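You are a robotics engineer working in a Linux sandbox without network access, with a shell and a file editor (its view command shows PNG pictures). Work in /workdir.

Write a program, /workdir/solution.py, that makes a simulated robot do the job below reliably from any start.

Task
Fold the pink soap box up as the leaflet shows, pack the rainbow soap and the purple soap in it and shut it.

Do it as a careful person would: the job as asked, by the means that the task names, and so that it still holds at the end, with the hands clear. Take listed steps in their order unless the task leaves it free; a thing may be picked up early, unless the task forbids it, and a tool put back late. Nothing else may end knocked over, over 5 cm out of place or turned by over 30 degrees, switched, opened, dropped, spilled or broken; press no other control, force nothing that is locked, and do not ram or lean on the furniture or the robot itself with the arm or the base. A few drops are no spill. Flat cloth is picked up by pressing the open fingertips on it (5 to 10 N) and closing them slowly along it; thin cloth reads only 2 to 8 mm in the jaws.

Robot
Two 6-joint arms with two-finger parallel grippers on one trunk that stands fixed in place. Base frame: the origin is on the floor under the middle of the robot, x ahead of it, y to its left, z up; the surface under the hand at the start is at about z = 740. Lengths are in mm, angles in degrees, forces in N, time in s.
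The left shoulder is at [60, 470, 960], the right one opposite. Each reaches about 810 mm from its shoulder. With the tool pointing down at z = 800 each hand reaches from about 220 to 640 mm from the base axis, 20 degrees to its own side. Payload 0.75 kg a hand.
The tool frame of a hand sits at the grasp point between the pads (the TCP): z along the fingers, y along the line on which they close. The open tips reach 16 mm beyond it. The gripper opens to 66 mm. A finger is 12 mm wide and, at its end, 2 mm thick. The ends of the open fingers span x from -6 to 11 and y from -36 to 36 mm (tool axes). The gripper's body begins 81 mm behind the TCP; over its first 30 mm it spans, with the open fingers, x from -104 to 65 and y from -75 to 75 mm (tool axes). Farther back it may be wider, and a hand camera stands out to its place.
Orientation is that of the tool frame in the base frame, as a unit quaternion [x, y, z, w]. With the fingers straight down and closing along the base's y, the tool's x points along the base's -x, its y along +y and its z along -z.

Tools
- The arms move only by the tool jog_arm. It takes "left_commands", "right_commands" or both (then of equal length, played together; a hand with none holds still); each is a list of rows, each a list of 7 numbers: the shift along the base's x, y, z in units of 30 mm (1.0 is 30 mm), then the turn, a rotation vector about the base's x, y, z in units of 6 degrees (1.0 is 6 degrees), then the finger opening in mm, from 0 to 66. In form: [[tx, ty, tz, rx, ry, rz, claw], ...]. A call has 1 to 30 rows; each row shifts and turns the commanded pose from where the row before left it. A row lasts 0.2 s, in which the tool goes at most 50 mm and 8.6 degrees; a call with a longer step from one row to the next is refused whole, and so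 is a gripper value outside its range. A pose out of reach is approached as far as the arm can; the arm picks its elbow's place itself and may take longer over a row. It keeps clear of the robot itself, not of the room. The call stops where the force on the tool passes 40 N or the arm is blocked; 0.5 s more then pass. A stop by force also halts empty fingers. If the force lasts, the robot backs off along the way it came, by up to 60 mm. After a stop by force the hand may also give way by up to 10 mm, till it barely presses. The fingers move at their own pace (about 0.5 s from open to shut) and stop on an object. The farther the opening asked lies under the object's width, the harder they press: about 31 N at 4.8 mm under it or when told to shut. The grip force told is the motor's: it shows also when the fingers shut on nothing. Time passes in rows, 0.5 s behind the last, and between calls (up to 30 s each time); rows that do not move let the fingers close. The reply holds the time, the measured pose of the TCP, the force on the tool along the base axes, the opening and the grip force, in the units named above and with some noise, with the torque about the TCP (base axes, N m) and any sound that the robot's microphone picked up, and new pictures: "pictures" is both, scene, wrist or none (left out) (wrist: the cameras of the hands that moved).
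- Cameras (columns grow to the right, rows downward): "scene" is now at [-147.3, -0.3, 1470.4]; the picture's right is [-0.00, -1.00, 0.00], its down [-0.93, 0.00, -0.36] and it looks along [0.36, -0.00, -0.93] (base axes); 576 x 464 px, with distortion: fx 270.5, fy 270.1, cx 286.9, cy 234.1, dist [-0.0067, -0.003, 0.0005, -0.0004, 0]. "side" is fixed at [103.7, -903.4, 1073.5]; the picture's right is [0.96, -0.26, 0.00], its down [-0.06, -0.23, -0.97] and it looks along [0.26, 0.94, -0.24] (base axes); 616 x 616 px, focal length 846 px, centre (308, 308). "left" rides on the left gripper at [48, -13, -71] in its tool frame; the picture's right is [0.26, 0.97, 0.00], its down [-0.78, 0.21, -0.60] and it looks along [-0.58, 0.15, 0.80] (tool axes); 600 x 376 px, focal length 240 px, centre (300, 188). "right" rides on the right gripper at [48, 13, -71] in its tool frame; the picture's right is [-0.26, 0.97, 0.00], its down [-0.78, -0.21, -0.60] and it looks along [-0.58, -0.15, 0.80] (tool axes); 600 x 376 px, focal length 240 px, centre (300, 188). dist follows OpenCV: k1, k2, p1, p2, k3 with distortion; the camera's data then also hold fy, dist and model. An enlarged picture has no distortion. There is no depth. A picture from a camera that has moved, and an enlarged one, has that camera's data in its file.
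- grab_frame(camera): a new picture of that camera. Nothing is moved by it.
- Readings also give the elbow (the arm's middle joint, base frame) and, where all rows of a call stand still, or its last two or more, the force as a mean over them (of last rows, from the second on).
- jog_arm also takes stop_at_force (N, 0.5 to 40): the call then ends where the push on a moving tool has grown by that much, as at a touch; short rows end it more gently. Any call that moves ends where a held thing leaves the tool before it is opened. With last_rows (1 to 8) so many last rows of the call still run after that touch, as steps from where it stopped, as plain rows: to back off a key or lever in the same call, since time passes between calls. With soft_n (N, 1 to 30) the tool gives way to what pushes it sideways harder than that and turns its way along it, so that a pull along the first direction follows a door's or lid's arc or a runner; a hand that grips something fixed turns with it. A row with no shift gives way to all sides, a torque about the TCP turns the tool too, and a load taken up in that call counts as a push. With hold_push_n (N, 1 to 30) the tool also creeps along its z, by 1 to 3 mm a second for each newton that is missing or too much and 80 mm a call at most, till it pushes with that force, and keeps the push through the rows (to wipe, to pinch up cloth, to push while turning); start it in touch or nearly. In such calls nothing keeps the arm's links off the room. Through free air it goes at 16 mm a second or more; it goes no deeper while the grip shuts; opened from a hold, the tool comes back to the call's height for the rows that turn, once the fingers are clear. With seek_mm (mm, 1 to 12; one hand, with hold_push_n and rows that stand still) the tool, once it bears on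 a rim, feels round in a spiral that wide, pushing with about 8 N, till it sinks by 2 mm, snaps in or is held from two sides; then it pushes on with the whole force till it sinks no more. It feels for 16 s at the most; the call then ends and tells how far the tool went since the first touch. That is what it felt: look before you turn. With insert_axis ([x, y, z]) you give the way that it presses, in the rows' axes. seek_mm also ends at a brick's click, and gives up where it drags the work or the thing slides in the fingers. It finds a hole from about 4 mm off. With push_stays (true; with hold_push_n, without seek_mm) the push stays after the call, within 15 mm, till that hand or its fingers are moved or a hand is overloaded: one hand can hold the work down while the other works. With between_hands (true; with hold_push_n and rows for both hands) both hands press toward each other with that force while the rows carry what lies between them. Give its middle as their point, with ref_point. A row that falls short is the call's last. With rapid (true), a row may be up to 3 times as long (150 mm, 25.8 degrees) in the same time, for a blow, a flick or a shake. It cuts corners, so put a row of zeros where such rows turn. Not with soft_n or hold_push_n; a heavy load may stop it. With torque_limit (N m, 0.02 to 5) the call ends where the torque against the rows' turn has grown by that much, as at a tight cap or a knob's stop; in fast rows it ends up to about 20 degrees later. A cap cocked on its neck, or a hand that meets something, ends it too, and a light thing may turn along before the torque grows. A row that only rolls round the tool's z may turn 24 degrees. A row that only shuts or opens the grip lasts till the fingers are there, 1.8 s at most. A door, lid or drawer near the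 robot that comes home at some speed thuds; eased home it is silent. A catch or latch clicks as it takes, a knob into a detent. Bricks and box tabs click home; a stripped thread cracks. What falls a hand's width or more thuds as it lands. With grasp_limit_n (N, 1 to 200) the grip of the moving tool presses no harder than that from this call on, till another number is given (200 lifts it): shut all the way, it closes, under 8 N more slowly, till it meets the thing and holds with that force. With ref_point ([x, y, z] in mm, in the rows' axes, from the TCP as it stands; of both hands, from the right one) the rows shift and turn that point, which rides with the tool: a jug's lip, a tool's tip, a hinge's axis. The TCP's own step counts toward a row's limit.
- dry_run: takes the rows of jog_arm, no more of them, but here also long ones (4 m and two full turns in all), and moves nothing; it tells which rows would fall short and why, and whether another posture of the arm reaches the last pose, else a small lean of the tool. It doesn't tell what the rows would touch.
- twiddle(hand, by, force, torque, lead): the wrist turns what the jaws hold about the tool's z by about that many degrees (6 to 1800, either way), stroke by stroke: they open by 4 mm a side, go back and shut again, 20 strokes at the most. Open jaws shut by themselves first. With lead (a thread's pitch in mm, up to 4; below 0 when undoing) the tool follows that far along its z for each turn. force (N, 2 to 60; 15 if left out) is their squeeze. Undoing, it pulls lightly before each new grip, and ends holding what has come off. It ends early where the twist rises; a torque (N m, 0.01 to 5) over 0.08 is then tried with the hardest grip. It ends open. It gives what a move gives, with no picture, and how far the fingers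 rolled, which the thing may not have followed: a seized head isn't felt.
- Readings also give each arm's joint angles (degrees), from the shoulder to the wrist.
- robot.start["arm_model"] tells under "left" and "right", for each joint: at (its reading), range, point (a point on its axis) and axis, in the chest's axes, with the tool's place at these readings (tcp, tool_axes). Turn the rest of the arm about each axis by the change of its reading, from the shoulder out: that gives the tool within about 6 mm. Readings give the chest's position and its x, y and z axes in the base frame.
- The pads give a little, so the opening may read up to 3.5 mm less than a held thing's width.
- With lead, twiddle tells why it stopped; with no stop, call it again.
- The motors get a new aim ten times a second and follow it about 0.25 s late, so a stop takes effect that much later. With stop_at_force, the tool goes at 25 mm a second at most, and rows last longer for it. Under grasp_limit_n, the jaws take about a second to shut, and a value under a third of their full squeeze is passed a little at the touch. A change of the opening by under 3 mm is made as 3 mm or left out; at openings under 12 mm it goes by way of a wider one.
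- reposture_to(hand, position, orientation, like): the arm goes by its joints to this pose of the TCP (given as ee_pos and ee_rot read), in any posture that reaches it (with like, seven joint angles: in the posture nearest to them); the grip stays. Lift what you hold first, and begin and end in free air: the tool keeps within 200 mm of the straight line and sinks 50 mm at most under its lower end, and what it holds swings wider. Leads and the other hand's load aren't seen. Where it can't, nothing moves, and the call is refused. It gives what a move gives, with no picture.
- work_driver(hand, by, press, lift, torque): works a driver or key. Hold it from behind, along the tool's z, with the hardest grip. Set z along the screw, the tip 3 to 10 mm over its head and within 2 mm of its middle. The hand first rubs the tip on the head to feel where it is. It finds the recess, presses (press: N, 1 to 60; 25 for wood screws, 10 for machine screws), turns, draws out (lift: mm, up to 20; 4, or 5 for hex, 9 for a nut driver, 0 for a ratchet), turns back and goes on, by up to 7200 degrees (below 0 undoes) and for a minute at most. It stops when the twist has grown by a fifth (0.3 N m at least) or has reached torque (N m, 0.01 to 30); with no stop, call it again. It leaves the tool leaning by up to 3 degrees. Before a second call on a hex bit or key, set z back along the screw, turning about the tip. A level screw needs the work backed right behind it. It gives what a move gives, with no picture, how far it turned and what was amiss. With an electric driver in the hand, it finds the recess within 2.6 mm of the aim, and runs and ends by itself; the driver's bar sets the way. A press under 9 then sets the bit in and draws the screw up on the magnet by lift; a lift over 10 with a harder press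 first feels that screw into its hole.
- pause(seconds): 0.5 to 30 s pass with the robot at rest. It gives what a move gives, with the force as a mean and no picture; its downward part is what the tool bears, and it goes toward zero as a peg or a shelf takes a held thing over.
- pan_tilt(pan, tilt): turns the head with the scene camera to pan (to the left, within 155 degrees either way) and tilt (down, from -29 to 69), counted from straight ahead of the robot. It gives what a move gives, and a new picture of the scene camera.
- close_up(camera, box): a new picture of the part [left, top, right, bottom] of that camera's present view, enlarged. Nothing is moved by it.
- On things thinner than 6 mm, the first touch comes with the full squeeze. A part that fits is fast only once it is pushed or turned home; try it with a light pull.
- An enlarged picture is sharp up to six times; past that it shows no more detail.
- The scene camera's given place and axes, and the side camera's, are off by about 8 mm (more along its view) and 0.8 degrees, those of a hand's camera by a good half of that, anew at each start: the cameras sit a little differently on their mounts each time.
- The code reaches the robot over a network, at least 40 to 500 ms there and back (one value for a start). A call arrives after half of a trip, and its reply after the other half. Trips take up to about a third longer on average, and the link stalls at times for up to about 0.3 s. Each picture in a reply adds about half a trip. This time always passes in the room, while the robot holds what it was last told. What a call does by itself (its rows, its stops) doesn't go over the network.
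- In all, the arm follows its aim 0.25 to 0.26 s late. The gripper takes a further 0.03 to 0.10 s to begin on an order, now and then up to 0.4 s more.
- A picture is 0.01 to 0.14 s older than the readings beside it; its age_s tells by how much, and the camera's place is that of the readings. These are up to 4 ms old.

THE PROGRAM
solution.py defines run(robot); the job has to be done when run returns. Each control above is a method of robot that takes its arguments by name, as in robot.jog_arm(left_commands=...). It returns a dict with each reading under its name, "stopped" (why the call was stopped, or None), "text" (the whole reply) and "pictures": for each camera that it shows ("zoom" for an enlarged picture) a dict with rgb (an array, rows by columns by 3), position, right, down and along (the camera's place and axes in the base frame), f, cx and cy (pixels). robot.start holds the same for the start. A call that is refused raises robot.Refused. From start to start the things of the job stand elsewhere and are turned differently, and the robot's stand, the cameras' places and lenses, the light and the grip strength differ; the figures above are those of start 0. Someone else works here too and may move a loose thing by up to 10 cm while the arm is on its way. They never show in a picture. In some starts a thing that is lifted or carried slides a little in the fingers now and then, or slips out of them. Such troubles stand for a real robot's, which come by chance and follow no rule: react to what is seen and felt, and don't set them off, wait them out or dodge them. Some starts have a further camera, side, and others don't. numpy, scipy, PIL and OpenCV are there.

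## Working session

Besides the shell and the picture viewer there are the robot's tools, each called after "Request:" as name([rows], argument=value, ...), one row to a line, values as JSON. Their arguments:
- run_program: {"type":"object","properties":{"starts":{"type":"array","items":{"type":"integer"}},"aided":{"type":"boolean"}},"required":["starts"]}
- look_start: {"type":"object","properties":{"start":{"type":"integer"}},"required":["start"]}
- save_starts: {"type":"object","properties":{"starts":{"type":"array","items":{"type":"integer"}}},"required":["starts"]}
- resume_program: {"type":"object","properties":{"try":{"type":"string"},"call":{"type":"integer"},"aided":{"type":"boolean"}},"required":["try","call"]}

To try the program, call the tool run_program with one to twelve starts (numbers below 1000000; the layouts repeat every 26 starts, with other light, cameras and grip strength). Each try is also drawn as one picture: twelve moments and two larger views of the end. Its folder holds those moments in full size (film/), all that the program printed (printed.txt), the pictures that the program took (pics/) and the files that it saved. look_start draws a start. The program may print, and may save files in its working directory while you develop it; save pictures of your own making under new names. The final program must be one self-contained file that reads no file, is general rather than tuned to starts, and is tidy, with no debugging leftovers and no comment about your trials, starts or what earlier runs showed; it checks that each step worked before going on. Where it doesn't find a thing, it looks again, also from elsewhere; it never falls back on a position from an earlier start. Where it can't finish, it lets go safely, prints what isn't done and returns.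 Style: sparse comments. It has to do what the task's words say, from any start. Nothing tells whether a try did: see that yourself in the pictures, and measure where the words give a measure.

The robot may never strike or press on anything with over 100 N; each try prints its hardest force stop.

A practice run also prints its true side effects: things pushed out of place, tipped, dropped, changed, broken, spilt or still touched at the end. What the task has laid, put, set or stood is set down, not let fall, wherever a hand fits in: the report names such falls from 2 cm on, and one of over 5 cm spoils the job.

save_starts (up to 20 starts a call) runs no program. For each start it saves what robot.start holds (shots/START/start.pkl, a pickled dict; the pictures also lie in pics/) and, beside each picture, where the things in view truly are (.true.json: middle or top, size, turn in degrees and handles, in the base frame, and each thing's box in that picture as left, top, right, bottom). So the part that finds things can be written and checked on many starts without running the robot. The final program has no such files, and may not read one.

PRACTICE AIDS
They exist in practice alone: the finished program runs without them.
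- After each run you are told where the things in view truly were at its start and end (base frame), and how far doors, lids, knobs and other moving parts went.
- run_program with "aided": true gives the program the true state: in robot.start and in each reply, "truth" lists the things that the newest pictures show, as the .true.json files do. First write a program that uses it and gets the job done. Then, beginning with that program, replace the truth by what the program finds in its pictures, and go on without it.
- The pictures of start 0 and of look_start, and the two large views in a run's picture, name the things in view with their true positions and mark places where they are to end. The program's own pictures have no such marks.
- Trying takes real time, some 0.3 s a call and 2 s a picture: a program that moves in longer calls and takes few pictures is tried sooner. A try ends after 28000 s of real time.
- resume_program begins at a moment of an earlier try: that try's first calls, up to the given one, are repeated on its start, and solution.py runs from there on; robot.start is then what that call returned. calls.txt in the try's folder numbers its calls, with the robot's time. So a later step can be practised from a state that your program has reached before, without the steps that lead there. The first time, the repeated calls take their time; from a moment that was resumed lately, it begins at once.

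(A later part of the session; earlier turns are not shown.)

```bash
cd /workdir && wc -l src/*.py && cat src/a_core.py src/b_card.py
```

```text
  470 src/a_core.py
  118 src/b_card.py
  285 src/c_vision.py
   61 src/d_calib.py
  234 src/e_plan.py
  565 src/f_job.py
 1733 total
"""Folds the pink mailer box, packs both soaps and shuts the lid."""
from contextlib import suppress
from functools import lru_cache
from itertools import permutations, product

import cv2
import numpy as np
from scipy import ndimage, sparse
from scipy.optimize import least_squares
from scipy.sparse.csgraph import dijkstra
from scipy.spatial import cKDTree
from scipy.spatial.transform import Rotation

TABLE = 740.0
UP = np.array([0.0, 0.0, 1.0])
NO_FORCE = np.zeros(3)
TIP = np.array([2.7, 0.0, 16.0])  # middle between the finger ends, tool frame


class Failed(Exception):
    pass


class Slipped(Failed):
    pass


def vec(*v):
    return np.array(v, float)


def unit(v):
    return np.asarray(v, float) / np.linalg.norm(v)


def cross(a, b):
    return vec(a[1] * b[2] - a[2] * b[1], a[2] * b[0] - a[0] * b[2], a[0] * b[1] - a[1] * b[0])


def exp3(w):
    return cv2.Rodrigues(np.asarray(w, float))[0]


def log3(R):
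    v = vec(R[2, 1] - R[1, 2], R[0, 2] - R[2, 0], R[1, 0] - R[0, 1]) / 2
    s, c = np.linalg.norm(v), (np.trace(R) - 1) / 2
    if c < -0.99:
        return Rotation.from_matrix(R).as_rotvec()
    return v if s < 1e-9 else v * np.arctan2(s, c) / s


def turn(axis, degrees):
    return exp3(unit(axis) * np.radians(degrees))


def wrap(degrees):
    return (degrees + 180) % 360 - 180


def sind(a):
    return np.sin(np.radians(a))


def cosd(a):
    return np.cos(np.radians(a))


class Pose:
    def __init__(self, p, R=np.eye(3)):
        self.p, self.R = np.array(p, float), R

    def __mul__(self, other):
        return Pose(self.p + self.R @ other.p, self.R @ other.R)

    def __call__(self, points):
        return np.asarray(points, float) @ self.R.T + self.p

    def inv(self):
        return Pose(-self.R.T @ self.p, self.R.T)

    def shifted(self, *d):
        return Pose(self.p + np.ravel(d), self.R)

    def to(self, other):
        return np.r_[other.p - self.p, log3(other.R @ self.R.T)]

    def step(self, d):
        return Pose(self.p + d[:3], exp3(d[3:]) @ self.R)

    def swung(self, point, axis, degrees):
        R = turn(axis, degrees)
        return Pose(point + R @ (self.p - point), R @ self.R)

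    @property
    def yaw(self):
        return np.degrees(np.arctan2(self.R[1, 0], self.R[0, 0]))


ORIGIN = Pose((0, 0, 0))


def flat_pose(x, y, yaw):
    return Pose([x, y, TABLE], turn(UP, yaw))


def aim(heading, lean, roll=0.0):
    """Tool axes for fingers that lean from straight down toward a heading.

    At roll 0 the jaws close crosswise to the heading, with the camera below the fingers.
    """
    return turn(UP, heading) @ turn((0, 1, 0), 180 - lean) @ turn(UP, roll)


def heading_of(direction):
    return np.degrees(np.arctan2(direction[1], direction[0]))


def placed(point, R, on_hand):
    return Pose(point - R @ np.array(on_hand, float), R)


@lru_cache
def hand_points(opening, spacing=12):
    """Points that fill the hand. Its parts are given by cross sections: x from, to, y from, to, way behind the ends."""
    parts = [[(-22, 22, -77, 77, 85), (-42, 28, -77, 77, 115)], [(30, 62, -26, 26, 84), (30, 62, -26, 26, 112)],
             [(-113, -105, -25, 25, 103), (-126, -40, -25, 25, 127), (-76, -40, -25, 25, 152)],
             [(-48, 30, -28, 28, 115), (-48, 30, -28, 28, 235)]]
    finger = vec((-5, 5, 0, 2, 0), (-30, 28, 4.5, 27, 57), (-24, 24, 4.5, 27, 85)) + vec(0, 0, 1, 1, 0) * opening / 2
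    parts += [finger, finger * (1, 1, -1, -1, 1)]
    between = lambda a, b, length: np.linspace(a, b, int(abs(length) / spacing) + 2)
    return np.unique([(x, y, -depth) for part in parts for a, b in zip(part, part[1:])
                      for x0, x1, y0, y1, depth in between(a, b, b[4] - a[4])
                      for x in between(x0, x1, x1 - x0) for y in between(y0, y1, y1 - y0)], axis=0)


def yawed(degrees):
    c, s = cosd(degrees), sind(degrees)
    return np.stack([c, -s, 0 * c, s, c, 0 * c, 0 * c, 0 * c, 0 * c + 1], -1).reshape(*np.shape(degrees), 3, 3)


class Arm:
    """Kinematics, calibration and friction feed-forward of one arm. Poses are those of the finger ends."""

    JOINTS = [0, 1, 3, 4, 5, 6]
    BAND = np.radians([0.2, 0.55, 0.45, 0.15, 0.18, 0.15])
    BAND_PER_NM = np.radians([0, 0.075, 0, 0, 0, 0])
    SAG_PER_NM = np.radians([0, 0.17, 0.085, 0, 0, 0])
    STIFFNESS = vec(140, 260, 230, 60, 60, 30)
    # joint zeros, link lag, link sag (degrees), camera shift (mm), camera turn (degrees)
    CAL_MEAN = np.r_[np.zeros(6), -0.05, -0.15, -0.15, -0.12, -0.05, -0.1, np.zeros(8)]
    CAL_SD = np.r_[1, 1, 1, 2.5, 2.5, 2.5, np.full(6, 0.05), 0.06, 0.15, np.full(3, 4.0), np.full(3, 0.35)]

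    def __init__(self, start, name):
        model, chest = start["arm_model"][name], np.array(start["chest position"])
        self.name, self.sign = name, 1 if name == "left" else -1
        self.zero = np.radians(model["at"])[self.JOINTS]
        self.limits = np.radians(model["range"])[self.JOINTS]
        self.points = np.array(model["point"])[self.JOINTS] + chest
        self.axes = np.array([unit(model["axis"][j]) for j in self.JOINTS])
        axes = Rotation.from_matrix(np.array(model["tool_axes"]).T).as_matrix()
        self.home = Pose(model["tcp"] + chest, axes)
        self.stretched = self.fk(np.zeros(6))
        self.rest = Pose((380, 470 * self.sign, 950), aim(0, 10))
        self.cal = self.CAL_MEAN.copy()
        self.side = np.zeros(6)
        self.read(start)
        self.claw = 66.0
        self.trim = np.zeros(18)  # offset of the command, friction band, local rest
        self.trim_cov = np.diag(np.radians([0] * 6 + [0.1, 0.2, 0.1] + [0.06] * 9) ** 2)
        self.give_in()
        self.guess_command()

    def read(self, reply):
        get = lambda key: np.array(reply[f"{self.name}_{key}"], float)
        tcp = Pose(get("ee_pos"), Rotation.from_quat(get("ee_rot")).as_matrix())
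        self.q = self.ik(tcp, np.radians(get("joint angles"))[self.JOINTS])[0]
        self.force, self.width = get("ft_force"), float(get("gripper_width"))

    def give_in(self):
        self.goal, self.load, self.strain = self.q.copy(), NO_FORCE, np.zeros(6)

    def guess_command(self, sagged=True):
        """Takes the robot's commanded pose from the readings; the filter finds what is off."""
        self.sent = self.fk(self.q - sagged * self.SAG_PER_NM * self.gravity(self.q))[0]
        self.trim[:6] = self.trim_cov[:6] = self.trim_cov[:, :6] = 0
        self.trim_cov[:6, :6] = np.diag(np.r_[2, 2, 6, np.radians([0.7] * 3)] ** 2)

    def fk(self, q):
        R, t, axes, points = np.eye(3), np.zeros(3), [], []
        for axis, point, angle in zip(self.axes, self.points, q - self.zero):
            axes.append(R @ axis)
            points.append(R @ point + t)
            R = R @ exp3(axis * angle)
            t = points[-1] - R @ point
        return Pose(t, R) * self.home, np.array(axes), np.array(points)

    def jacobian(self, q, offset=np.zeros(3)):
        tcp, axes, points = self.fk(q)
        return tcp, np.r_[np.cross(axes, tcp(offset) - points).T, axes.T]

    def ik(self, tcp, q):
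        weight = vec(1, 1, 1, 200, 200, 200)
        for _ in range(40):
            now, J = self.jacobian(q)
            error, J = now.to(tcp) * weight, J * weight[:, None]
            if np.linalg.norm(error) < 0.02:
                break
            d = np.linalg.solve(J.T @ J + 4 * np.eye(6), J.T @ error)
            q = np.clip(q + d * min(1, 0.3 / np.abs(d).max()), *self.limits.T)
        return q, np.linalg.norm(error)

    def gravity(self, q):
        tcp, axes, p = self.fk(q)
        fore = 0.9 * (p[2] + p[4]) / 2 + 0.3 * p[5] + 0.7 * tcp((0, 0, -100))
        moments = fore + 0.8 * (p[1] + p[2]) / 2 - 2.7 * p[1], fore - 1.9 * p[2]
        return vec(0, *[-0.0098 * axes[j + 1] @ cross(m, UP) for j, m in enumerate(moments)], 0, 0, 0)

    def slack(self, gravity, side, cal):
        sag = vec(0, cal[12] * (gravity[1] - 7.5), cal[13] * (gravity[2] - 4), 0, 0, 0)
        return np.radians(cal[:6] + cal[6:12] * side + sag)

    def true_tcp(self, q, side, cal):
        return self.fk(q + self.slack(self.gravity(q), side, cal))[0]

    @property
    def pose(self):
        return self.true_tcp(self.q, self.side, self.cal) * Pose(TIP)

    @property
    def target(self):
        return self.true_tcp(self.goal, self.side, self.cal) * Pose(TIP)

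    def mount(self, view):
        return self.fk(self.q)[0].inv() * view.pose

    def camera(self, mount, q=None, side=None, cal=None):
        q, side, cal = (self.q, self.side, self.cal) if q is None else (q, side, cal)
        return self.true_tcp(q, side, cal) * mount.step(np.r_[cal[14:17], np.radians(cal[17:])])

    def trim_matrix(self, q, side):
        tcp, J = self.jacobian(q)
        weight = vec(1, 1, 1, 200, 200, 200)
        J = J * weight[:, None]
        inverse = np.linalg.solve(J.T @ J + 400 * np.eye(6), J.T) * weight
        return np.c_[inverse[:, :3], inverse[:, 3:] @ tcp.R, np.diag(side), np.eye(6)]

    def motor_aim(self, q, side, load):
        g = self.gravity(q)
        push = self.jacobian(q, TIP)[1][:3].T @ load / 1000 / self.STIFFNESS
        band = self.BAND + self.BAND_PER_NM * np.abs(g)
        return q + band * side - self.SAG_PER_NM * g + push + self.strain + self.trim_matrix(q, side) @ self.trim

    def learn(self, moved):
        """After a move through free air, what is left of the error trims the feed-forward."""
        drift = np.radians(0.1) * min(1.0, np.abs(moved).max() / 0.3 + 0.2)
        self.trim_cov[12:, 12:] += np.eye(6) * drift ** 2
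        sliding = np.abs(self.side) > 0.99
        if sliding.any():
            H = self.trim_matrix(self.goal, self.side)[sliding]
            gain = self.trim_cov @ H.T @ np.linalg.inv(H @ self.trim_cov @ H.T + np.eye(len(H)) * np.radians(0.07) ** 2)
            self.trim += gain @ np.clip((self.goal - self.q)[sliding], -0.03, 0.03)
            self.trim_cov -= gain @ H @ self.trim_cov

    def absorb(self, limit):
        """What the joints lag behind under a load is kept as a lead of the command, up to a force."""
        strain = self.strain + self.goal - self.q
        J = self.jacobian(self.q, TIP)[1][:3]
        force = np.linalg.solve(J @ (J / self.STIFFNESS).T / 1000, J @ strain)
        self.strain, self.goal = strain * min(1, limit / (np.linalg.norm(force) + 1e-6)), self.q.copy()
        return np.linalg.norm(force)

    def trace(self, poses, speed):
        """Link angles along straight lines through the poses."""
        now, path = self.target, []
        q = self.goal + self.slack(self.gravity(self.goal), self.side, self.cal)
        for pose in poses:
            d = now.to(pose)
            n = int(np.ceil(max(np.linalg.norm(d[:3]) / speed, np.linalg.norm(d[3:]) / min(0.1, speed / 90), 1e-3)))
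            for k in range(1, n + 1):
                q, miss = self.ik(now.step(d * k / n) * Pose(-TIP), q)
                if miss > 3:
                    raise Failed(f"the {self.name} hand can't reach {pose.p.round()}")
                path.append(q)
            now = pose
        return path

    def postures(self, p, R):
        """Joint angles (degrees) for many poses at once, and the weight's moment on the shoulder."""
        tcp, _, joints = self.stretched
        upper, fore = joints[2] - joints[1], np.linalg.norm(joints[4] - joints[2])
        hand = tcp(TIP) - joints[4]
        wrist = p - R @ hand - joints[1]
        azimuth, out = heading_of(wrist.T), np.hypot(wrist[:, 0], wrist[:, 1])
        span, length = np.linalg.norm(wrist, axis=1), np.linalg.norm(upper)
        corner = lambda a, b: np.degrees(np.arccos(np.clip((a * a + span * span - b * b) / (2 * a * span), -1, 1)))
        slope = np.degrees(np.arctan2(out, wrist[:, 2]))
        rise, dip = slope - corner(length, fore), slope + corner(fore, length)
        shoulder = rise - heading_of(upper[[2, 0]])
        M = yawed(-azimuth) @ R
        s, c = sind(dip)[:, None], cosd(dip)[:, None]
        x, y, z = c * M[:, 0] - s * M[:, 2], M[:, 1], s * M[:, 0] + c * M[:, 2]
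        q = np.c_[-azimuth, shoulder, dip - shoulder, -heading_of([x[:, 2], y[:, 2]]),
                  np.degrees(np.arccos(np.clip(z[:, 2], -1, 1))), -heading_of([-z[:, 0], z[:, 1]])]
        q[:, [0, 3, 5]] *= self.sign
        return q, 0.0098 * (0.85 * length * sind(rise) + 1.45 * out + 102 * M[:, 0, 2])

    def route(self, pose, detour):
        """Poses on the way that the joints would take, raised so that it doesn't sag, and shifted by a detour."""
        end, start = np.radians(self.postures(pose.p[None], pose.R[None])[0][0]), self.target
        way = [start.shifted(detour)]
        for k in np.linspace(0, 1, int(np.abs(end - self.goal).max() / 0.4) + 2)[1:-1]:
            at = self.fk(self.goal + k * (end - self.goal))[0] * Pose(TIP)
            at.p[2] = max(at.p[2], start.p[2] + k * (pose.p[2] - start.p[2]))
            way.append(at.shifted(detour))
        way.append(pose.shifted(detour))
        return way + [pose] if np.any(detour) else way[1:]

    def stay(self, count, claw=None, load=None):
        return self.rows([self.target] * count, claw=claw, load=load)

    def row(self, q):
        tcp = self.fk(q)[0]
        d, self.sent = self.sent.to(tcp), tcp
        n = int(max(np.linalg.norm(d[:3]) / 48, np.degrees(np.linalg.norm(d[3:])) / 8.4)) + 1
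        return [[*map(float, d[:3] / 30 / n), *map(float, np.degrees(d[3:]) / 6 / n), float(self.claw)]] * n

    def rows(self, poses, speed=10.0, claw=None, load=None):
        """Rows through the poses. Speed is in mm a row; load is the force to exert by the end."""
        rows, path = [], self.trace(poses, speed)
        link = self.goal + self.slack(self.gravity(self.goal), self.side, self.cal)
        load0, load1 = self.load, self.load if load is None else np.array(load, float)
        self.claw = self.claw if claw is None else claw
        relax = 0 if load is None else self.strain / len(path)
        for k, q in enumerate(path):
            side = np.clip(self.side + (q - link) / np.radians(0.05), -1, 1)
            # Joints that turn back are first taken across their dead band.
            if np.abs(side - self.side)[:3].max() > 1 and np.abs(q - link).max() < 0.04:
                here = link - self.slack(self.gravity(self.goal), side, self.cal)
                rows += self.row(self.motor_aim(here, side, self.load))
            self.side, link = side, q
            self.load, self.strain = load0 + (load1 - load0) * (k + 1) / len(path), self.strain - relax
            self.goal = q - self.slack(self.gravity(self.goal), side, self.cal)
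            rows += self.row(self.motor_aim(self.goal, side, self.load))
        return rows


class Rig:
    def __init__(self, robot):
        self.robot = robot
        self.left, self.right = Arm(robot.start, "left"), Arm(robot.start, "right")
        self.arms = self.left, self.right
        self.room = None
        self.grey = {}

    def other(self, arm):
        return self.right if arm is self.left else self.left

    @staticmethod
    def pad(rows):
        length = max(map(len, rows.values()))
        for arm, own in rows.items():
            own += [[0.0] * 6 + [float(arm.claw)]] * (length - len(own))
        return length

    def send(self, rows, **options):
        for k in range(0, self.pad(rows), 30):
            reply = self.robot.jog_arm(**{f"{arm.name}_commands": own[k:k + 30] for arm, own in rows.items()}, **options)
            for arm in self.arms:
                arm.read(reply)
            if reply["stopped"]:
                LOG("STOP", reply["stopped"][:90], "now the measured" in reply["stopped"])  #DEV
                self.after_stop(rows)
                raise (Slipped if "left the tool" in reply["stopped"] else Failed)(reply["stopped"])
            if "out of reach" in reply["text"]:
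                LOG("REACH", [l[:200] for l in reply["text"].split("\n") if "out of reach" in l])  #DEV
                for arm in rows:
                    arm.give_in()
                    if f"{arm.name} hand out of reach" in reply["text"]:
                        arm.guess_command()
                raise Failed("a pose was out of reach")
        return reply

    def after_stop(self, moved):
        """A stop sets the command of both arms to where they are. An arm that was only pressing presses again."""
        for arm in self.arms:
            arm.guess_command(sagged=False)
            if arm in moved:
                arm.give_in()
        for arm in self.arms:
            if arm.load.any():
                load, arm.load = arm.load, NO_FORCE
                self.send({arm: arm.stay(4, load=load)})

    def move(self, arm, *poses, speed=25.0, claw=None, load=None, free=False):
        """Free tells that nothing is touched, so that the move may trim the feed-forward."""
        before = arm.goal
        reply = self.send({arm: arm.rows(poses or [arm.target], speed, claw, load)})
        if free:
            lag = np.linalg.norm(arm.pose.p - arm.target.p)
            if lag > 7: LOG("LAG", arm.name, arm.pose.p - arm.target.p)  #DEV
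            if lag > 25:
                arm.give_in()
                arm.guess_command()
                raise Failed(f"the {arm.name} hand is held up")
            arm.learn(arm.goal - before)

    def travel(self, arm, pose, *then, claw=None, speed=35):
        """Goes through free air, by a detour where the short way comes too near the other hand or the room."""
        other = self.other(arm)
        tree, hand = cKDTree(other.pose(hand_points(round(other.width)))), hand_points(round(max(arm.width, claw or 0)), 30)
        options = []
        for x, y, z in ((0, 0, 0), (0, 0, 50), (0, 70, 30), (-50, 70, 80), (0, 150, 60), (-100, 120, 140)):
            with suppress(Failed):
                route = arm.route(pose, vec(x, y * arm.sign, z))
                points = np.array([arm.fk(q)[0](hand + TIP) for q in arm.trace(route, 35)])
                gaps = tree.query(points, distance_upper_bound=40)[0].min(1)
                if self.room:
                    gaps = np.minimum(gaps, self.room.clearance(points).min(1))
                options.append((gaps.min(), route))
                if gaps.min() >= min(30, gaps[0] - 2, gaps[-1] - 2):
                    break
        gap, route = max(options, key=lambda option: option[0], default=(0, None))
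        if len(options) > 1: LOG("detour", arm.name, [o[0] for o in options])  #DEV
        if route is None:
            raise Failed(f"the {arm.name} hand finds no way to {pose.p.round()}")
        self.move(arm, *route, *then, speed=speed, claw=claw, free=True)

    def park(self, arm):
        if np.linalg.norm(arm.target.p - arm.rest.p) > 30:
            self.travel(arm, arm.rest, speed=45)

    def move_together(self, arms, stations, speed, load=None):
        """The hands pass stations in step; each station has a pose for each hand."""
        rows = {arm: [] for arm in arms}
        for poses in stations:
            for arm, pose in zip(arms, poses):
                rows[arm] += arm.rows([pose], speed, 0, load)
            self.pad(rows)
        self.send(rows)

    def servo(self, arm, pose, limit=10, claw=None, tolerance=1.5, tries=3):
        """Goes to a pose against a load that isn't known. Gives the distance that is left."""
        for _ in range(tries):
            force = arm.absorb(limit)
            with suppress(Slipped):
                self.move(arm, pose, speed=5, claw=claw)
            miss = np.linalg.norm(arm.pose.p - pose.p)
            self.servoed = force, _  #DEV
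            if miss < tolerance:
                break
        return miss

    def grab(self, arm):
        return View(self.robot.grab_frame(camera=arm.name)["pictures"][arm.name], self.grey.get(arm.name))

    def look(self, arm):
        """A picture from the hand's camera, placed by the calibrated arm."""
        view = self.grab(arm)
        view.pose = arm.camera(arm.mount(view))
        view.hide_fingers(arm.pose, arm.width)
        return view

    def overview(self):
        for arm in self.arms:
            self.park(arm)
        wide = View(self.robot.pan_tilt(pan=0, tilt=53)["pictures"]["scene"])
        uv = wide.project([(x, y, TABLE) for x in (215, 720) for y in (-430, 480)])
        picture = self.robot.close_up(camera="scene", box=np.r_[uv.min(0), uv.max(0)].tolist())["pictures"]["zoom"]
        table = [(x, y, TABLE) for x in range(260, 560, 10) for y in range(-300, 560, 10)]
        return View(picture, View(picture).grey_at(table))


# The blank in its own frame: x along the box, y toward the lid, origin under the middle of the floor.
CARD = 2.9
SOAP = vec(64, 50, 24)


def mirrored(*half):
    return list(half) + [(-x, y) for x, y in half[::-1]]


def traced(corners, spacing=4):
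    return np.concatenate([np.linspace(a, b, int(np.linalg.norm(b - a) / spacing) + 2)[:-1]
                           for a, b in zip(corners, np.roll(corners, -1, 0))])


class Panel:
    def __init__(self, parent, crease, outward, corners):
        self.parent, self.crease, self.out = parent, vec(*crease, CARD / 2), vec(*outward, 0)
        self.axis = cross(self.out, UP)
        self.corners = np.c_[corners, np.zeros(len(corners))]
        self.length = ((self.corners - self.crease) @ self.out).max()
        self.rim = traced(self.corners, 8)


def cut_blank():
    panels = {
        "floor": Panel(None, (0, 0), (0, 1), mirrored((86.5, 51.5), (86.5, -51.5))),
        "front wall": Panel("floor", (0, -51.5), (0, -1), mirrored((87, -51.5), (87, -88))),
        "wall top": Panel("front wall", (0, -88), (0, -1), mirrored((84, -88), (84, -94.5))),
        "inner wall": Panel("wall top", (0, -94.5), (0, -1), mirrored(
            (83.5, -94.5), (81.1, -127.8), (65.1, -127.8), (63.3, -130.4), (31.9, -130.4), (30.2, -127.8))),
        "back wall": Panel("floor", (0, 51.5), (0, 1), mirrored((86.5, 87.6), (86.5, 51.5))),
        "lid": Panel("back wall", (0, 87.6), (0, 1), mirrored((82.5, 180.5), (82.5, 87.6))),
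        "lid flap": Panel("lid", (0, 180.5), (0, 1), mirrored((65.8, 208.1), (77.3, 180.5)))}
    for hand, s in (("left", -1), ("right", 1)):
        panels[f"{hand} side"] = Panel("floor", (86.5 * s, 0), (s, 0), vec(s, 1) * [
            (86.5, 48.2), (122.7, 48.2), (122.7, -48.2), (86.5, -48.2)])
        panels[f"{hand} lid wing"] = Panel("lid", (82.3 * s, 140), (s, 0), vec(s, 1) * [
            (82.3, 173.5), (110.4, 163.1), (110.4, 124.6), (103.2, 110.4), (95.3, 100), (82.3, 93.6)])
        for end, t in (("front", -1), ("back", 1)):
            panels[f"{hand} {end} ear"] = Panel(f"{hand} side", (105 * s, 48.2 * t), (0, t), vec(s, t) * [
                (90.1, 48.2), (90.1, 92.6), (111, 92.6), (120.9, 73), (120.9, 48.2)])
    return panels


PANELS = cut_blank()


@lru_cache
def surfaces(name):
    """A panel's surfaces as outline, normal and kind."""
    corners = PANELS[name].corners
    joined = [panel for other, panel in PANELS.items() if panel.parent and name in (other, panel.parent)]
    found = [(corners, -UP, "pink"), (corners + CARD * UP, UP, "pink")]
    for a, b in zip(corners, np.roll(corners, -1, 0)):
        normal, strip = cross(unit(b - a), UP), np.array([a, b, b + CARD * UP, a + CARD * UP])
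        bent = any(np.abs((strip - panel.crease) @ panel.out).max() < 1 for panel in joined)
        found.append((strip, normal * np.sign(normal @ (a - corners.mean(0))), "pink" if bent else "cut"))
    if name == "floor":
        slot = np.c_[mirrored((18.2, -46), (18.2, -41.8)), np.full(4, CARD + 0.05)]
        found += [(slot + (x, 0, 0), UP, "slot") for x in (-47.5, 47.5)]
    return [(traced(outline), normal, kind) for outline, normal, kind in found]


def hangs_on(name, crease):
    return name is not None and (name == crease or hangs_on(PANELS[name].parent, crease))


def panel_frames(pose, angles):
    """For each panel, the pose that takes its place in the flat blank to where it is now."""
    frames = {"floor": pose}
    for name, panel in PANELS.items():
        if panel.parent:
            frames[name] = frames[panel.parent] * ORIGIN.swung(panel.crease, panel.axis, angles.get(name, 0))
    return frames


def card_points(angles):
    return np.concatenate([frame(PANELS[name].rim) for name, frame in panel_frames(ORIGIN, angles).items()])


class Crease:
    """Where to put one finger's end to fold a panel up from a flat one. Places are (outward, up) from the crease."""

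    def __init__(self, box, name, roll, opening, along=0, lean=12, length=None):
        panel = PANELS[name]
        self.out, self.lean, self.opening = box.R @ panel.out, lean, opening
        self.origin = box((panel.crease + along * np.abs(panel.axis)) * (1, 1, 0))
        self.length = length or panel.length
        self.R = aim(heading_of(-self.out), lean, roll)
        self.finger = vec(0, np.sign(self.R[:, 1] @ self.out) * opening / 2, 0)

    def vector(self, u, z):
        return u * self.out + z * UP

    def leaning(self, lean):
        return turn(cross(UP, self.out), lean - self.lean) @ self.R

    def pose(self, u, z, lean=None):
        return placed(self.origin + self.vector(u, z), self.R if lean is None else self.leaning(lean), self.finger)

    def straddle(self, outer, inner):
        """The hand's pose and opening that put its two finger ends at two places."""
        du, dz = np.subtract(outer, inner)
        middle = self.origin + self.vector(*np.add(outer, inner) / 2)
        return Pose(middle, self.leaning(heading_of((du, -dz)))), float(np.hypot(du, dz))

    def place(self, arm):
        d = arm.pose(self.finger) - self.origin
        return vec(d @ self.out, d[2])

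    def touching(self, angle, z):
        """How far out the finger's end is, at height z, when the finger bears on the panel's outside."""
        half, s, c = CARD / 2, sind(angle), cosd(angle)
        below_edge = half + self.length * s - half * c - z
        on_edge = self.length * c + half * s - below_edge * np.tan(np.radians(self.lean + 4.5))
        return max(on_edge, ((z - half) * c + half) / s)
```

```bash
cd /workdir && cat src/c_vision.py src/d_calib.py
```

```text
FITS = []  #DEV
def sample(image, uv):
    uv = uv.astype(np.float32)
    return cv2.remap(image.astype(np.float32), uv[..., 0], uv[..., 1], cv2.INTER_LINEAR, borderValue=(np.nan,) * 4)


def chroma(rgb):
    r, g, b = np.moveaxis(np.log(rgb + 8), -1, 0)
    return r + b - 2 * g, r - b


class View:
    """A picture, white-balanced by the table's grey."""

    def __init__(self, picture, grey=None):
        self.rgb, self.f = picture["rgb"], picture["f"]
        self.centre = vec(picture["cx"], picture["cy"]) - 0.5
        axes = np.stack([picture["right"], picture["down"], picture["along"]], 1)
        self.pose = Pose(picture["position"], Rotation.from_matrix(axes).as_matrix())
        smooth = cv2.GaussianBlur(self.rgb * np.float32(1 if grey is None else 150 / grey), (0, 0), 0.7)
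        self.light = smooth.mean(2)
        self.red = smooth[..., 0] + smooth[..., 2] - 2 * smooth[..., 1]
        self.magenta, self.warm = chroma(cv2.blur(smooth, (3, 3)))
        least = np.interp(self.rgb[..., 0], (225, 250), (0.15, 0.06))  # overexposed card is paler
        self.pink = (self.magenta > least) & (self.warm > 0.03) & (self.light > 35)
        self.card = np.where(self.pink, 1.0, np.where(self.light < 70, 0.0, -1.0))

    def hide_fingers(self, hand, opening):
        """The fingers mirror the card's colour."""
        points = hand_points(round(opening), 999)
        points = points[(points[:, 2] > -90) & (points[:, 0] < 29) & (np.abs(points[:, 1]) < 70)]
        hulls = [cv2.convexHull(self.project(hand(points[points[:, 1] * s >= 0])).astype(np.float32)) for s in (1, -1)]
        hidden = (cv2.dilate(fill(self.light.shape, hulls), np.ones((9, 9))) > 0) & (self.light < 85)
        self.light[hidden] = self.pink[hidden] = self.card[hidden] = 0

    def pixels(self, local):
        return self.centre + self.f * local[..., :2] / np.maximum(local[..., 2:], 1)

    def project(self, points):
        return self.pixels(self.pose.inv()(points))

    def from_above(self, image, plane, x, y):
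        """The picture as it falls on a grid in a plane."""
        return sample(image, self.project(plane(np.stack([*np.meshgrid(x, y, indexing="ij"), 0 * np.outer(x, y)], -1))))

    def grey_at(self, points):
        uv = self.project(points)[None]
        usable = sample(self.card, uv)[0] < -0.5
        return np.median(sample(self.rgb, uv)[0][usable], 0) if usable.any() else None


def finger_corners(view, light, mount):
    """The two end corners of each open finger, from a picture with a light ground behind them."""
    found = []
    for y in (-33, 33):
        uv = view.pixels(mount.inv()(TIP + [[5, y, 0], [-5, y, 0], [0, y, -16]]))
        u, v = uv[:2].mean(0).astype(int) - 50
        patch = cv2.resize(light[v:v + 100, u:u + 100], None, fx=4, fy=4, interpolation=cv2.INTER_CUBIC)
        dark, bright = np.percentile(patch, [5, 65])
        _, labels, stats, _ = cv2.connectedComponentsWithStats((patch < dark + 0.45 * (bright - dark)).astype(np.uint8))
        points = (np.argwhere(labels == 1 + stats[1:, 4].argmax())[:, ::-1] + 0.5) / 4 - 0.5 + (u, v)
        along = unit(uv[0] - uv[1])
        out = vec(along[1], -along[0])
        out *= np.sign(out @ (uv[0] - uv[2]))
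        for direction in (out + 0.9 * along, out - 0.3 * along):
            reach = points @ direction
            found.append(points[reach > reach.max() - 0.25].mean(0))
    return np.array(found)


def faces(view, frames):
    """The same frames, each raised to the face that the camera sees."""
    return {name: frame * Pose((0, 0, CARD * (frame.inv()(view.pose.p)[2] > CARD / 2))) for name, frame in frames.items()}


def fill(shape, polygons):
    mask = np.zeros(shape, np.uint8)
    for polygon in polygons:
        if len(polygon) > 2:
            cv2.fillPoly(mask, [np.round(polygon * 16).astype(np.int32)], 1, shift=4)
    return mask


def facing(view, box, angles):
    """The surfaces that are turned toward the camera, each with its panel and that panel's frame as the camera has it."""
    return [(index, frame, outline, normal, kind)
            for index, (name, frame) in enumerate(panel_frames(view.pose.inv() * box, angles).items())
            for outline, normal, kind in surfaces(name) if frame.R @ normal @ frame(outline[0]) < -1e-3]


def silhouette(view, box, angles):
    """Where the picture would be pink."""
    nearest, pink = np.zeros(view.light.shape), np.zeros(view.light.shape, bool)
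    for _, frame, outline, normal, kind in facing(view, box, angles):
        outline, normal = frame(outline), frame.R @ normal
        found = cv2.findNonZero(fill(pink.shape, [view.pixels(outline[outline[:, 2] > 15])]))
        if found is not None:
            u, v = found.reshape(-1, 2).T
            nearness = ((np.c_[u, v] - view.centre) @ normal[:2] / view.f + normal[2]) / (normal @ outline[0])
            front = nearness > nearest[v, u]
            nearest[v[front], u[front]], pink[v[front], u[front]] = nearness[front], kind == "pink"
    return pink


def likeliest_angle(view, box, angles, name, candidates):
    """The crease's angle that best explains where the picture is pink. Ties go to the angle expected."""
    expected = angles.get(name, 0)
    return max(candidates, key=lambda a: view.card[silhouette(view, box, {**angles, name: a})].sum() - 4 * abs(a - expected))


def outline_match(view, box, angles):
    """The share of the model's outline, where the robot doesn't hide it, that has card inside and none outside."""
    around = lambda mask, size: cv2.dilate(mask.astype(np.uint8), np.ones((size, size))) > 0
    outside = around(~around(silhouette(view, box, angles), 5), 5)
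    outline = around(outside, 3) & around(~outside, 3) & ~around(view.card == 0, 9)
    return (around(view.card > 0, 11) & around(view.card < 0, 11))[outline].sum() / (outline.sum() + 1)


def find_box(view, angles, near, cell=3.0):
    """Rough pose of the box in an overview, by its outline; dark parts may hide it."""
    x, y, half = np.arange(0, 800, cell), np.arange(-600, 600, cell), int(250 / cell)
    top = np.pad(np.nan_to_num(view.from_above(view.card, flat_pose(0, 0, 0), x, y)), half)
    best = (0.0, None)
    for yaw in range(-180, 180, 3):
        polygons = []
        for name, face in faces(view, panel_frames(flat_pose(*near, yaw), angles)).items():
            rays = face(PANELS[name].rim) - view.pose.p
            on_table = view.pose.p + rays * (TABLE - view.pose.p[2]) / rays[:, 2:]
            polygons.append((on_table[:, :2] - near)[:, ::-1] / cell + half)
        shape = fill((2 * half + 1,) * 2, polygons).astype(np.float32)
        match = cv2.matchTemplate(top, 2 * shape - cv2.dilate(shape, np.ones((9, 9))), cv2.TM_CCORR) / shape.sum()
        i, j = np.unravel_index(match.argmax(), match.shape)
        if match[i, j] > best[0]:
            best = (match[i, j], flat_pose(x[i], y[j], yaw))
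    LOG("find_box", best[0], best[1] and (*best[1].p[:2], best[1].yaw))  #DEV
    if best[0] < 0.3:
        raise Failed("the box isn't seen")
    return best[1]


def match_edges(view, box, angles, reach):
    """Searches across the model's outline for where the card ends.

    Gives for each point found its panel, its place in the flat blank, its pixel and the outline's normal there.
    """
    parts = []
    for index, frame, outline, _, kind in facing(view, box, angles):
        if kind != "cut":
            ahead = np.roll(outline, -1, 0)
            point = (outline + ahead) / 2
            parts.append(np.c_[np.full(len(point), index), point, frame(point)[:, 2],
                               view.pixels(frame(point)), view.pixels(frame(ahead))])
    panel, flat, depth, uv, ahead = np.split(np.concatenate(parts), [1, 4, 5, 7], 1)
    normal = (ahead - uv)[:, ::-1] * (-1, 1) / (np.linalg.norm(ahead - uv, axis=1, keepdims=True) + 1e-9)
    pink = silhouette(view, box, angles)
    across = lambda *steps: sample(pink, uv[:, None] + normal[:, None] * vec(*steps)[:, None])
    normal *= np.where(across(2) > 0.5, -1, 1)
    clear = (np.abs(across(-4, -1, 1.5, 5) - (1, 1, 0, 0)).max(1) < 0.5) & (depth[:, 0] > 20)
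    if not clear.any():
        return [], [], [], []
    panel, flat, uv, normal = panel[clear, 0].astype(int), flat[clear], uv[clear], normal[clear]
    steps = np.arange(-reach - 6, reach + 6.1, 0.5)
    line = uv[:, None] + normal[:, None] * steps[:, None]
    red, light, pink = (sample(image, line) for image in (view.red, view.light, view.pink))
    drop = red[:, 10:-14] - red[:, 14:-10] + 0.3 * np.maximum(light[:, 10:-14] - light[:, 14:-10], 0)
    clean = (pink[:, 6:-18] > 0.5) & (pink[:, 20:-4] < 0.5) & (light[:, 20:-4] > 0.45 * light[:, 6:-18])
    drop = np.where(clean & np.isfinite(drop), drop, 0)
    i, j = np.arange(len(uv)), drop.argmax(1).clip(1, drop.shape[1] - 2)
    before, peak, after = drop[i, j - 1], drop[i, j], drop[i, j + 1]
    shift = steps[12:-12][j] + 0.5 * np.clip((after - before) / (2 * (2 * peak - before - after) + 1e-6), -0.5, 0.5)
    return [column[peak > 8] for column in (panel, flat, uv + normal * shift[:, None], normal)]


def fit_box(view, guess, angles, spread, loose=(), reaches=(30, 20, 12, 8, 5, 3, 3)):
    """Refines the pose and the bent creases. Gives both, the number of edge points that agree, and their information."""
    creases = [name for name in PANELS if angles.get(name) or name in loose]
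    moved_by = np.array([[hangs_on(name, crease) for crease in creases] for name in PANELS])
    spread = np.r_[spread[:3], np.radians(np.r_[spread[3:], [12 if name in loose else 2 for name in creases]])]
    box, bends, to_camera = guess, np.zeros(len(creases)), view.pose.inv()
    bent = lambda: {name: angles.get(name, 0) + bend for name, bend in zip(creases, np.degrees(bends))}
    for reach in reaches:
        panel, flat, seen, normal = match_edges(view, box, bent(), reach)
        if len(panel) < 15:
            return guess, angles, 0, None
        for _ in range(3):
            frames = panel_frames(box, bent())
            R, p = np.array([f.R for f in frames.values()]), np.array([f.p for f in frames.values()])
            world = np.einsum("nij,nj->ni", R[panel], flat) + p[panel]
            local = to_camera(world)
            error = ((view.pixels(local) - seen) * normal).sum(1)
            slope = view.f / local[:, 2:] * np.c_[normal, -(normal * local[:, :2]).sum(1) / local[:, 2]] @ view.pose.R.T
            swings = [np.cross(world - frames[name](PANELS[name].crease), slope) @ frames[name].R @ PANELS[name].axis
                      * moved_by[panel, k] for k, name in enumerate(creases)]
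            J = np.column_stack([slope, np.cross(world - box.p, slope), *swings])
            weight = 1 / (1 + (error / max(0.6, reach / 5)) ** 2) / max(1, reach / 4) ** 2
            information = J.T @ (J * weight[:, None])
            step = -np.linalg.solve(information + np.diag(spread ** -2),
                                    J.T @ (weight * error) + np.r_[guess.to(box), bends] / spread ** 2)
            box, bends = box.step(step[:6]), bends + step[6:]
    return box, bent(), int((np.abs(error) < 1).sum()), information


def track_box(view, box, angles, loose):
    """Fits the box from near and from farther off. Gives pose and creases, or None if neither fit explains the picture."""
    for name in loose:
        angles = {**angles, name: likeliest_angle(view, box, angles, name, range(0, 131, 5))}
    fits = []
    for spread, reaches, favour in ((vec(5, 5, 1.5, 0.4, 0.4, 1.5), (10, 7, 5, 3, 3), 1.25),
                                    (vec(15, 15, 1.5, 0.4, 0.4, 5), (30, 20, 12, 8, 5, 3, 3), 1)):
        found, bent, count, _ = fit_box(view, box, angles, spread, loose, reaches)
        agreement = outline_match(view, found, bent)
        if count >= 15 and agreement > 0.75 and np.linalg.norm(found.p - box.p) < 30:
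            fits.append((favour * agreement * count, found, bent))
        FITS.append((count, agreement))  #DEV
    return max(fits, key=lambda fit: fit[0])[1:] if fits else None


def soap_print(name, cell):
    """The colours of a soap's top."""
    x, y = np.meshgrid(*[np.arange(-int(size / cell), int(size / cell) + 1) * cell for size in SOAP[:2] / 2], indexing="ij")
    if name == "purple soap":
        rgb = np.where(np.abs(x)[..., None] < 15.5, (205, 200, 175), (135, 85, 175))
    else:
        colours = vec((105, 55, 150), (45, 80, 170), (60, 135, 70), (220, 190, 50), (220, 120, 40), (190, 50, 45), (210,) * 3)
        ring = np.digitize(np.hypot(x, y + 13.5), (8, 11.7, 15.4, 19.1, 22.8, 26.5))
        rgb = colours[np.where(y > -13.5, ring, 6)]
    return np.dstack(chroma(cv2.GaussianBlur(rgb.astype(np.float32), (0, 0), 1.2 / cell)))


def find_soap(view, name, near, span):
    """Pose of the middle of a soap's top, searched in the plane of a pose; None if it isn't there."""
    colours = np.dstack([view.magenta, view.warm]) * (view.light > 45)[..., None]
    for cell, span, turns in ((2.5, span, range(0, 360, 10)), (0.8, 6, range(-8, 9))):
        template, results = soap_print(name, cell), []
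        places = np.arange(-span, span + cell, cell)
        x, y = (places[0] + (np.arange(len(places) + size - 1) - size // 2) * cell for size in template.shape[:2])
        for angle in turns:
            plane = near * Pose((0, 0, 0), turn(UP, angle))
            misfit = cv2.matchTemplate(np.nan_to_num(view.from_above(colours, plane, x, y)), template, cv2.TM_SQDIFF)
            i, j = np.unravel_index(misfit.argmin(), misfit.shape)
            results.append((misfit[i, j] / (template ** 2).sum(), plane * Pose((places[i], places[j], 0))))
        misfit, near = min(results, key=lambda result: result[0])
    LOG("soap", name, round(100 * misfit), near.p, near.yaw)  #DEV
    return near if misfit < 0.5 else None


class Room:
    """Distances to the robot's platform, to low things like the board and to tall ones like the leaflet."""

    CELL, PLATFORM = 4.0, (172, 830)

    def __init__(self, view, box, angles, soaps, on_table):
        self.on_table = on_table
        x, y = np.arange(0, 800, self.CELL), np.arange(-700, 700, self.CELL)
        top = lambda image: np.nan_to_num(view.from_above(image, flat_pose(0, 0, 0), x, y))
        grown = lambda mask, by: ndimage.distance_transform_edt(~mask) * self.CELL < by
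        shade = cv2.GaussianBlur(np.log(view.light + 8), (0, 0), 1)
        edges = top(np.hypot(*np.gradient(shade))) > 0.03
        low = (top(view.warm) > 0.2) & (top(view.magenta) < 0.05)
        for soap in soaps:
            low |= np.hypot(x[:, None] - soap.p[0], y - soap.p[1]) < 46
        low = ndimage.binary_opening(low, np.ones((5, 5)))
        robot = ndimage.binary_opening(top(view.light) < 70, np.ones((4, 4)))
        known = grown(low | robot, 32) | grown(top(silhouette(view, box, angles)) > 0.5, 20)
        tall = edges & (x[:, None] > 330) & ~known
        patches, _ = ndimage.label(grown(tall, 20))
        tall &= np.bincount(patches[tall], minlength=patches.max() + 1)[patches] > 40
        tall = ~grown(~grown(tall, 60), 60) | tall | (x[:, None] > 760)
        self.low, self.tall = (ndimage.distance_transform_edt(~mask) * self.CELL for mask in (low, tall))

    def overhang(self, points):
        """How far points may lie beyond the table's near edge, which the platform hides."""
        y = np.arange(-700, 700, 10)
        edge = (self.on_table[:, :1] + 0.27 * np.abs(self.on_table[:, 1:2] - y)).min(0) - 10
        return np.interp(points[..., 1], y, np.minimum(edge, 235)) - points[..., 0]

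    def clearance(self, points):
        x, y, z = np.moveaxis(points, -1, 0)
        height, column = z - TABLE, np.clip((y + 702) / self.CELL, 0, self.low.shape[1] - 1).astype(int)
        at = lambda table, x: table[np.clip(x / self.CELL + 0.5, 0, len(table) - 1).astype(int), column]
        platform = np.where(height > 12, np.maximum(x - self.PLATFORM[0], z - self.PLATFORM[1]), np.inf)
        leaning_back = at(self.tall, x - 0.4 * height)
        return np.minimum(np.minimum(np.maximum(at(self.low, x), height - 30), leaning_back), platform)


def viewpoint(arm, point, R):
    """A pose from which the hand's camera sees the point clear of the fingers, or None."""
    p = point - R @ (vec(45, 0, -87) + 230 * unit((-0.35, 0, 1)))
    p = np.clip(p, (270, -np.inf, TABLE + 90), (450, np.inf, np.inf)) + np.outer(np.arange(0, 250, 10), (0, arm.sign, 0))
    q = arm.postures(p, np.tile(R, (len(p), 1, 1)))[0]
    usable = (q[:, 2] > 28) & (q[:, 2] < 150) & (q[:, 4] > 18) & (q[:, 4] < 120) & (np.abs(q[:, 5]) < 160)
    return Pose(p[usable.argmax()], R) if usable.any() else None


def calibrate(rig, blank):
    """Fits joint zeros and camera mounts of both arms to pictures of the blank. Gives the blank's pose."""
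    shots, fingers = [], []
    table = [(x, y, TABLE) for x in range(260, 540, 10) for y in range(-100, 450, 10)]
    for arm in rig.arms:
        s, views, arm.cal = arm.sign, [], Arm.CAL_MEAN.copy()
        for heading, lean, roll in ((50, 5, 0), (90, 35, 0), (90, 40, 80), (100, 20, 30), (10, 30, 0),
                                    (10, 35, -70), (50, 40, -80), (60, 10, 50)):
            pose = viewpoint(arm, blank((0, 20, 0)), aim(-s * heading, lean, -s * roll))
            if pose is None:
                continue
            rig.travel(arm, pose, claw=66)
            if rig.grey.get(arm.name) is None:
                rig.grey[arm.name] = rig.grab(arm).grey_at(table)
            view = rig.grab(arm)
            views.append(view)
            found, _, count, information = fit_box(view, blank, {}, vec(20, 20, 10, 4, 4, 5),
                                                   reaches=(45, 30, 20, 12, 8, 5, 3, 3))
            LOG("shot", arm.name, count, found.p - blank.p, view.grey_at(table))  #DEV
            if count > 70:
                spread = np.linalg.inv(information + 1e-4 * np.eye(6)) * 0.4 ** 2
                spread += np.diag(np.r_[[0.7] * 3, np.radians([0.15] * 3)] ** 2)
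                shots.append((arm, arm.q, arm.side, arm.mount(view), view.pose.inv() * found,
                              np.linalg.cholesky(np.linalg.inv(spread)).T))
        if sum(shot[0] is arm for shot in shots) < 3:
            raise Failed(f"the {arm.name} camera doesn't see the blank well")
        ground = np.percentile([view.light for view in views], 80, axis=0)
        fingers.append((view, arm.mount(view), finger_corners(view, ground, arm.mount(view))))
        rig.park(arm)
    corners = TIP + [[x, y, 0] for y in (-33, 33) for x in (5, -5)]

    def unpack(x):
        cals = [Arm.CAL_MEAN + Arm.CAL_SD * part for part in np.split(x[3:], 2)]
        return flat_pose(blank.p[0] + x[0], blank.p[1] + x[1], blank.yaw + x[2] / 3), dict(zip(rig.arms, cals))

    def errors(x):
        pose, cals = unpack(x)
        parts = [weight @ pose.to(arm.camera(mount, q, side, cals[arm]) * seen)
                 for arm, q, side, mount, seen, weight in shots]
        for cal, (view, mount, seen) in zip(cals.values(), fingers):
            camera = mount.step(np.r_[cal[14:17], np.radians(cal[17:])])
            parts.append((view.pixels(camera.inv()(corners)) - seen).ravel() / 0.5)
        return np.concatenate(parts + [x[3:]])

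    fit = least_squares(errors, np.zeros(3 + 2 * len(Arm.CAL_SD)), loss="soft_l1", f_scale=2.5)
    pose, cals = unpack(fit.x)
    for arm in rig.arms:
        arm.cal = cals[arm]
    LOG("calib", len(shots), fit.cost, pose.p, pose.yaw, [a.cal for a in rig.arms], fit.fun[6 * len(shots):][:16])  #DEV
    return pose
```

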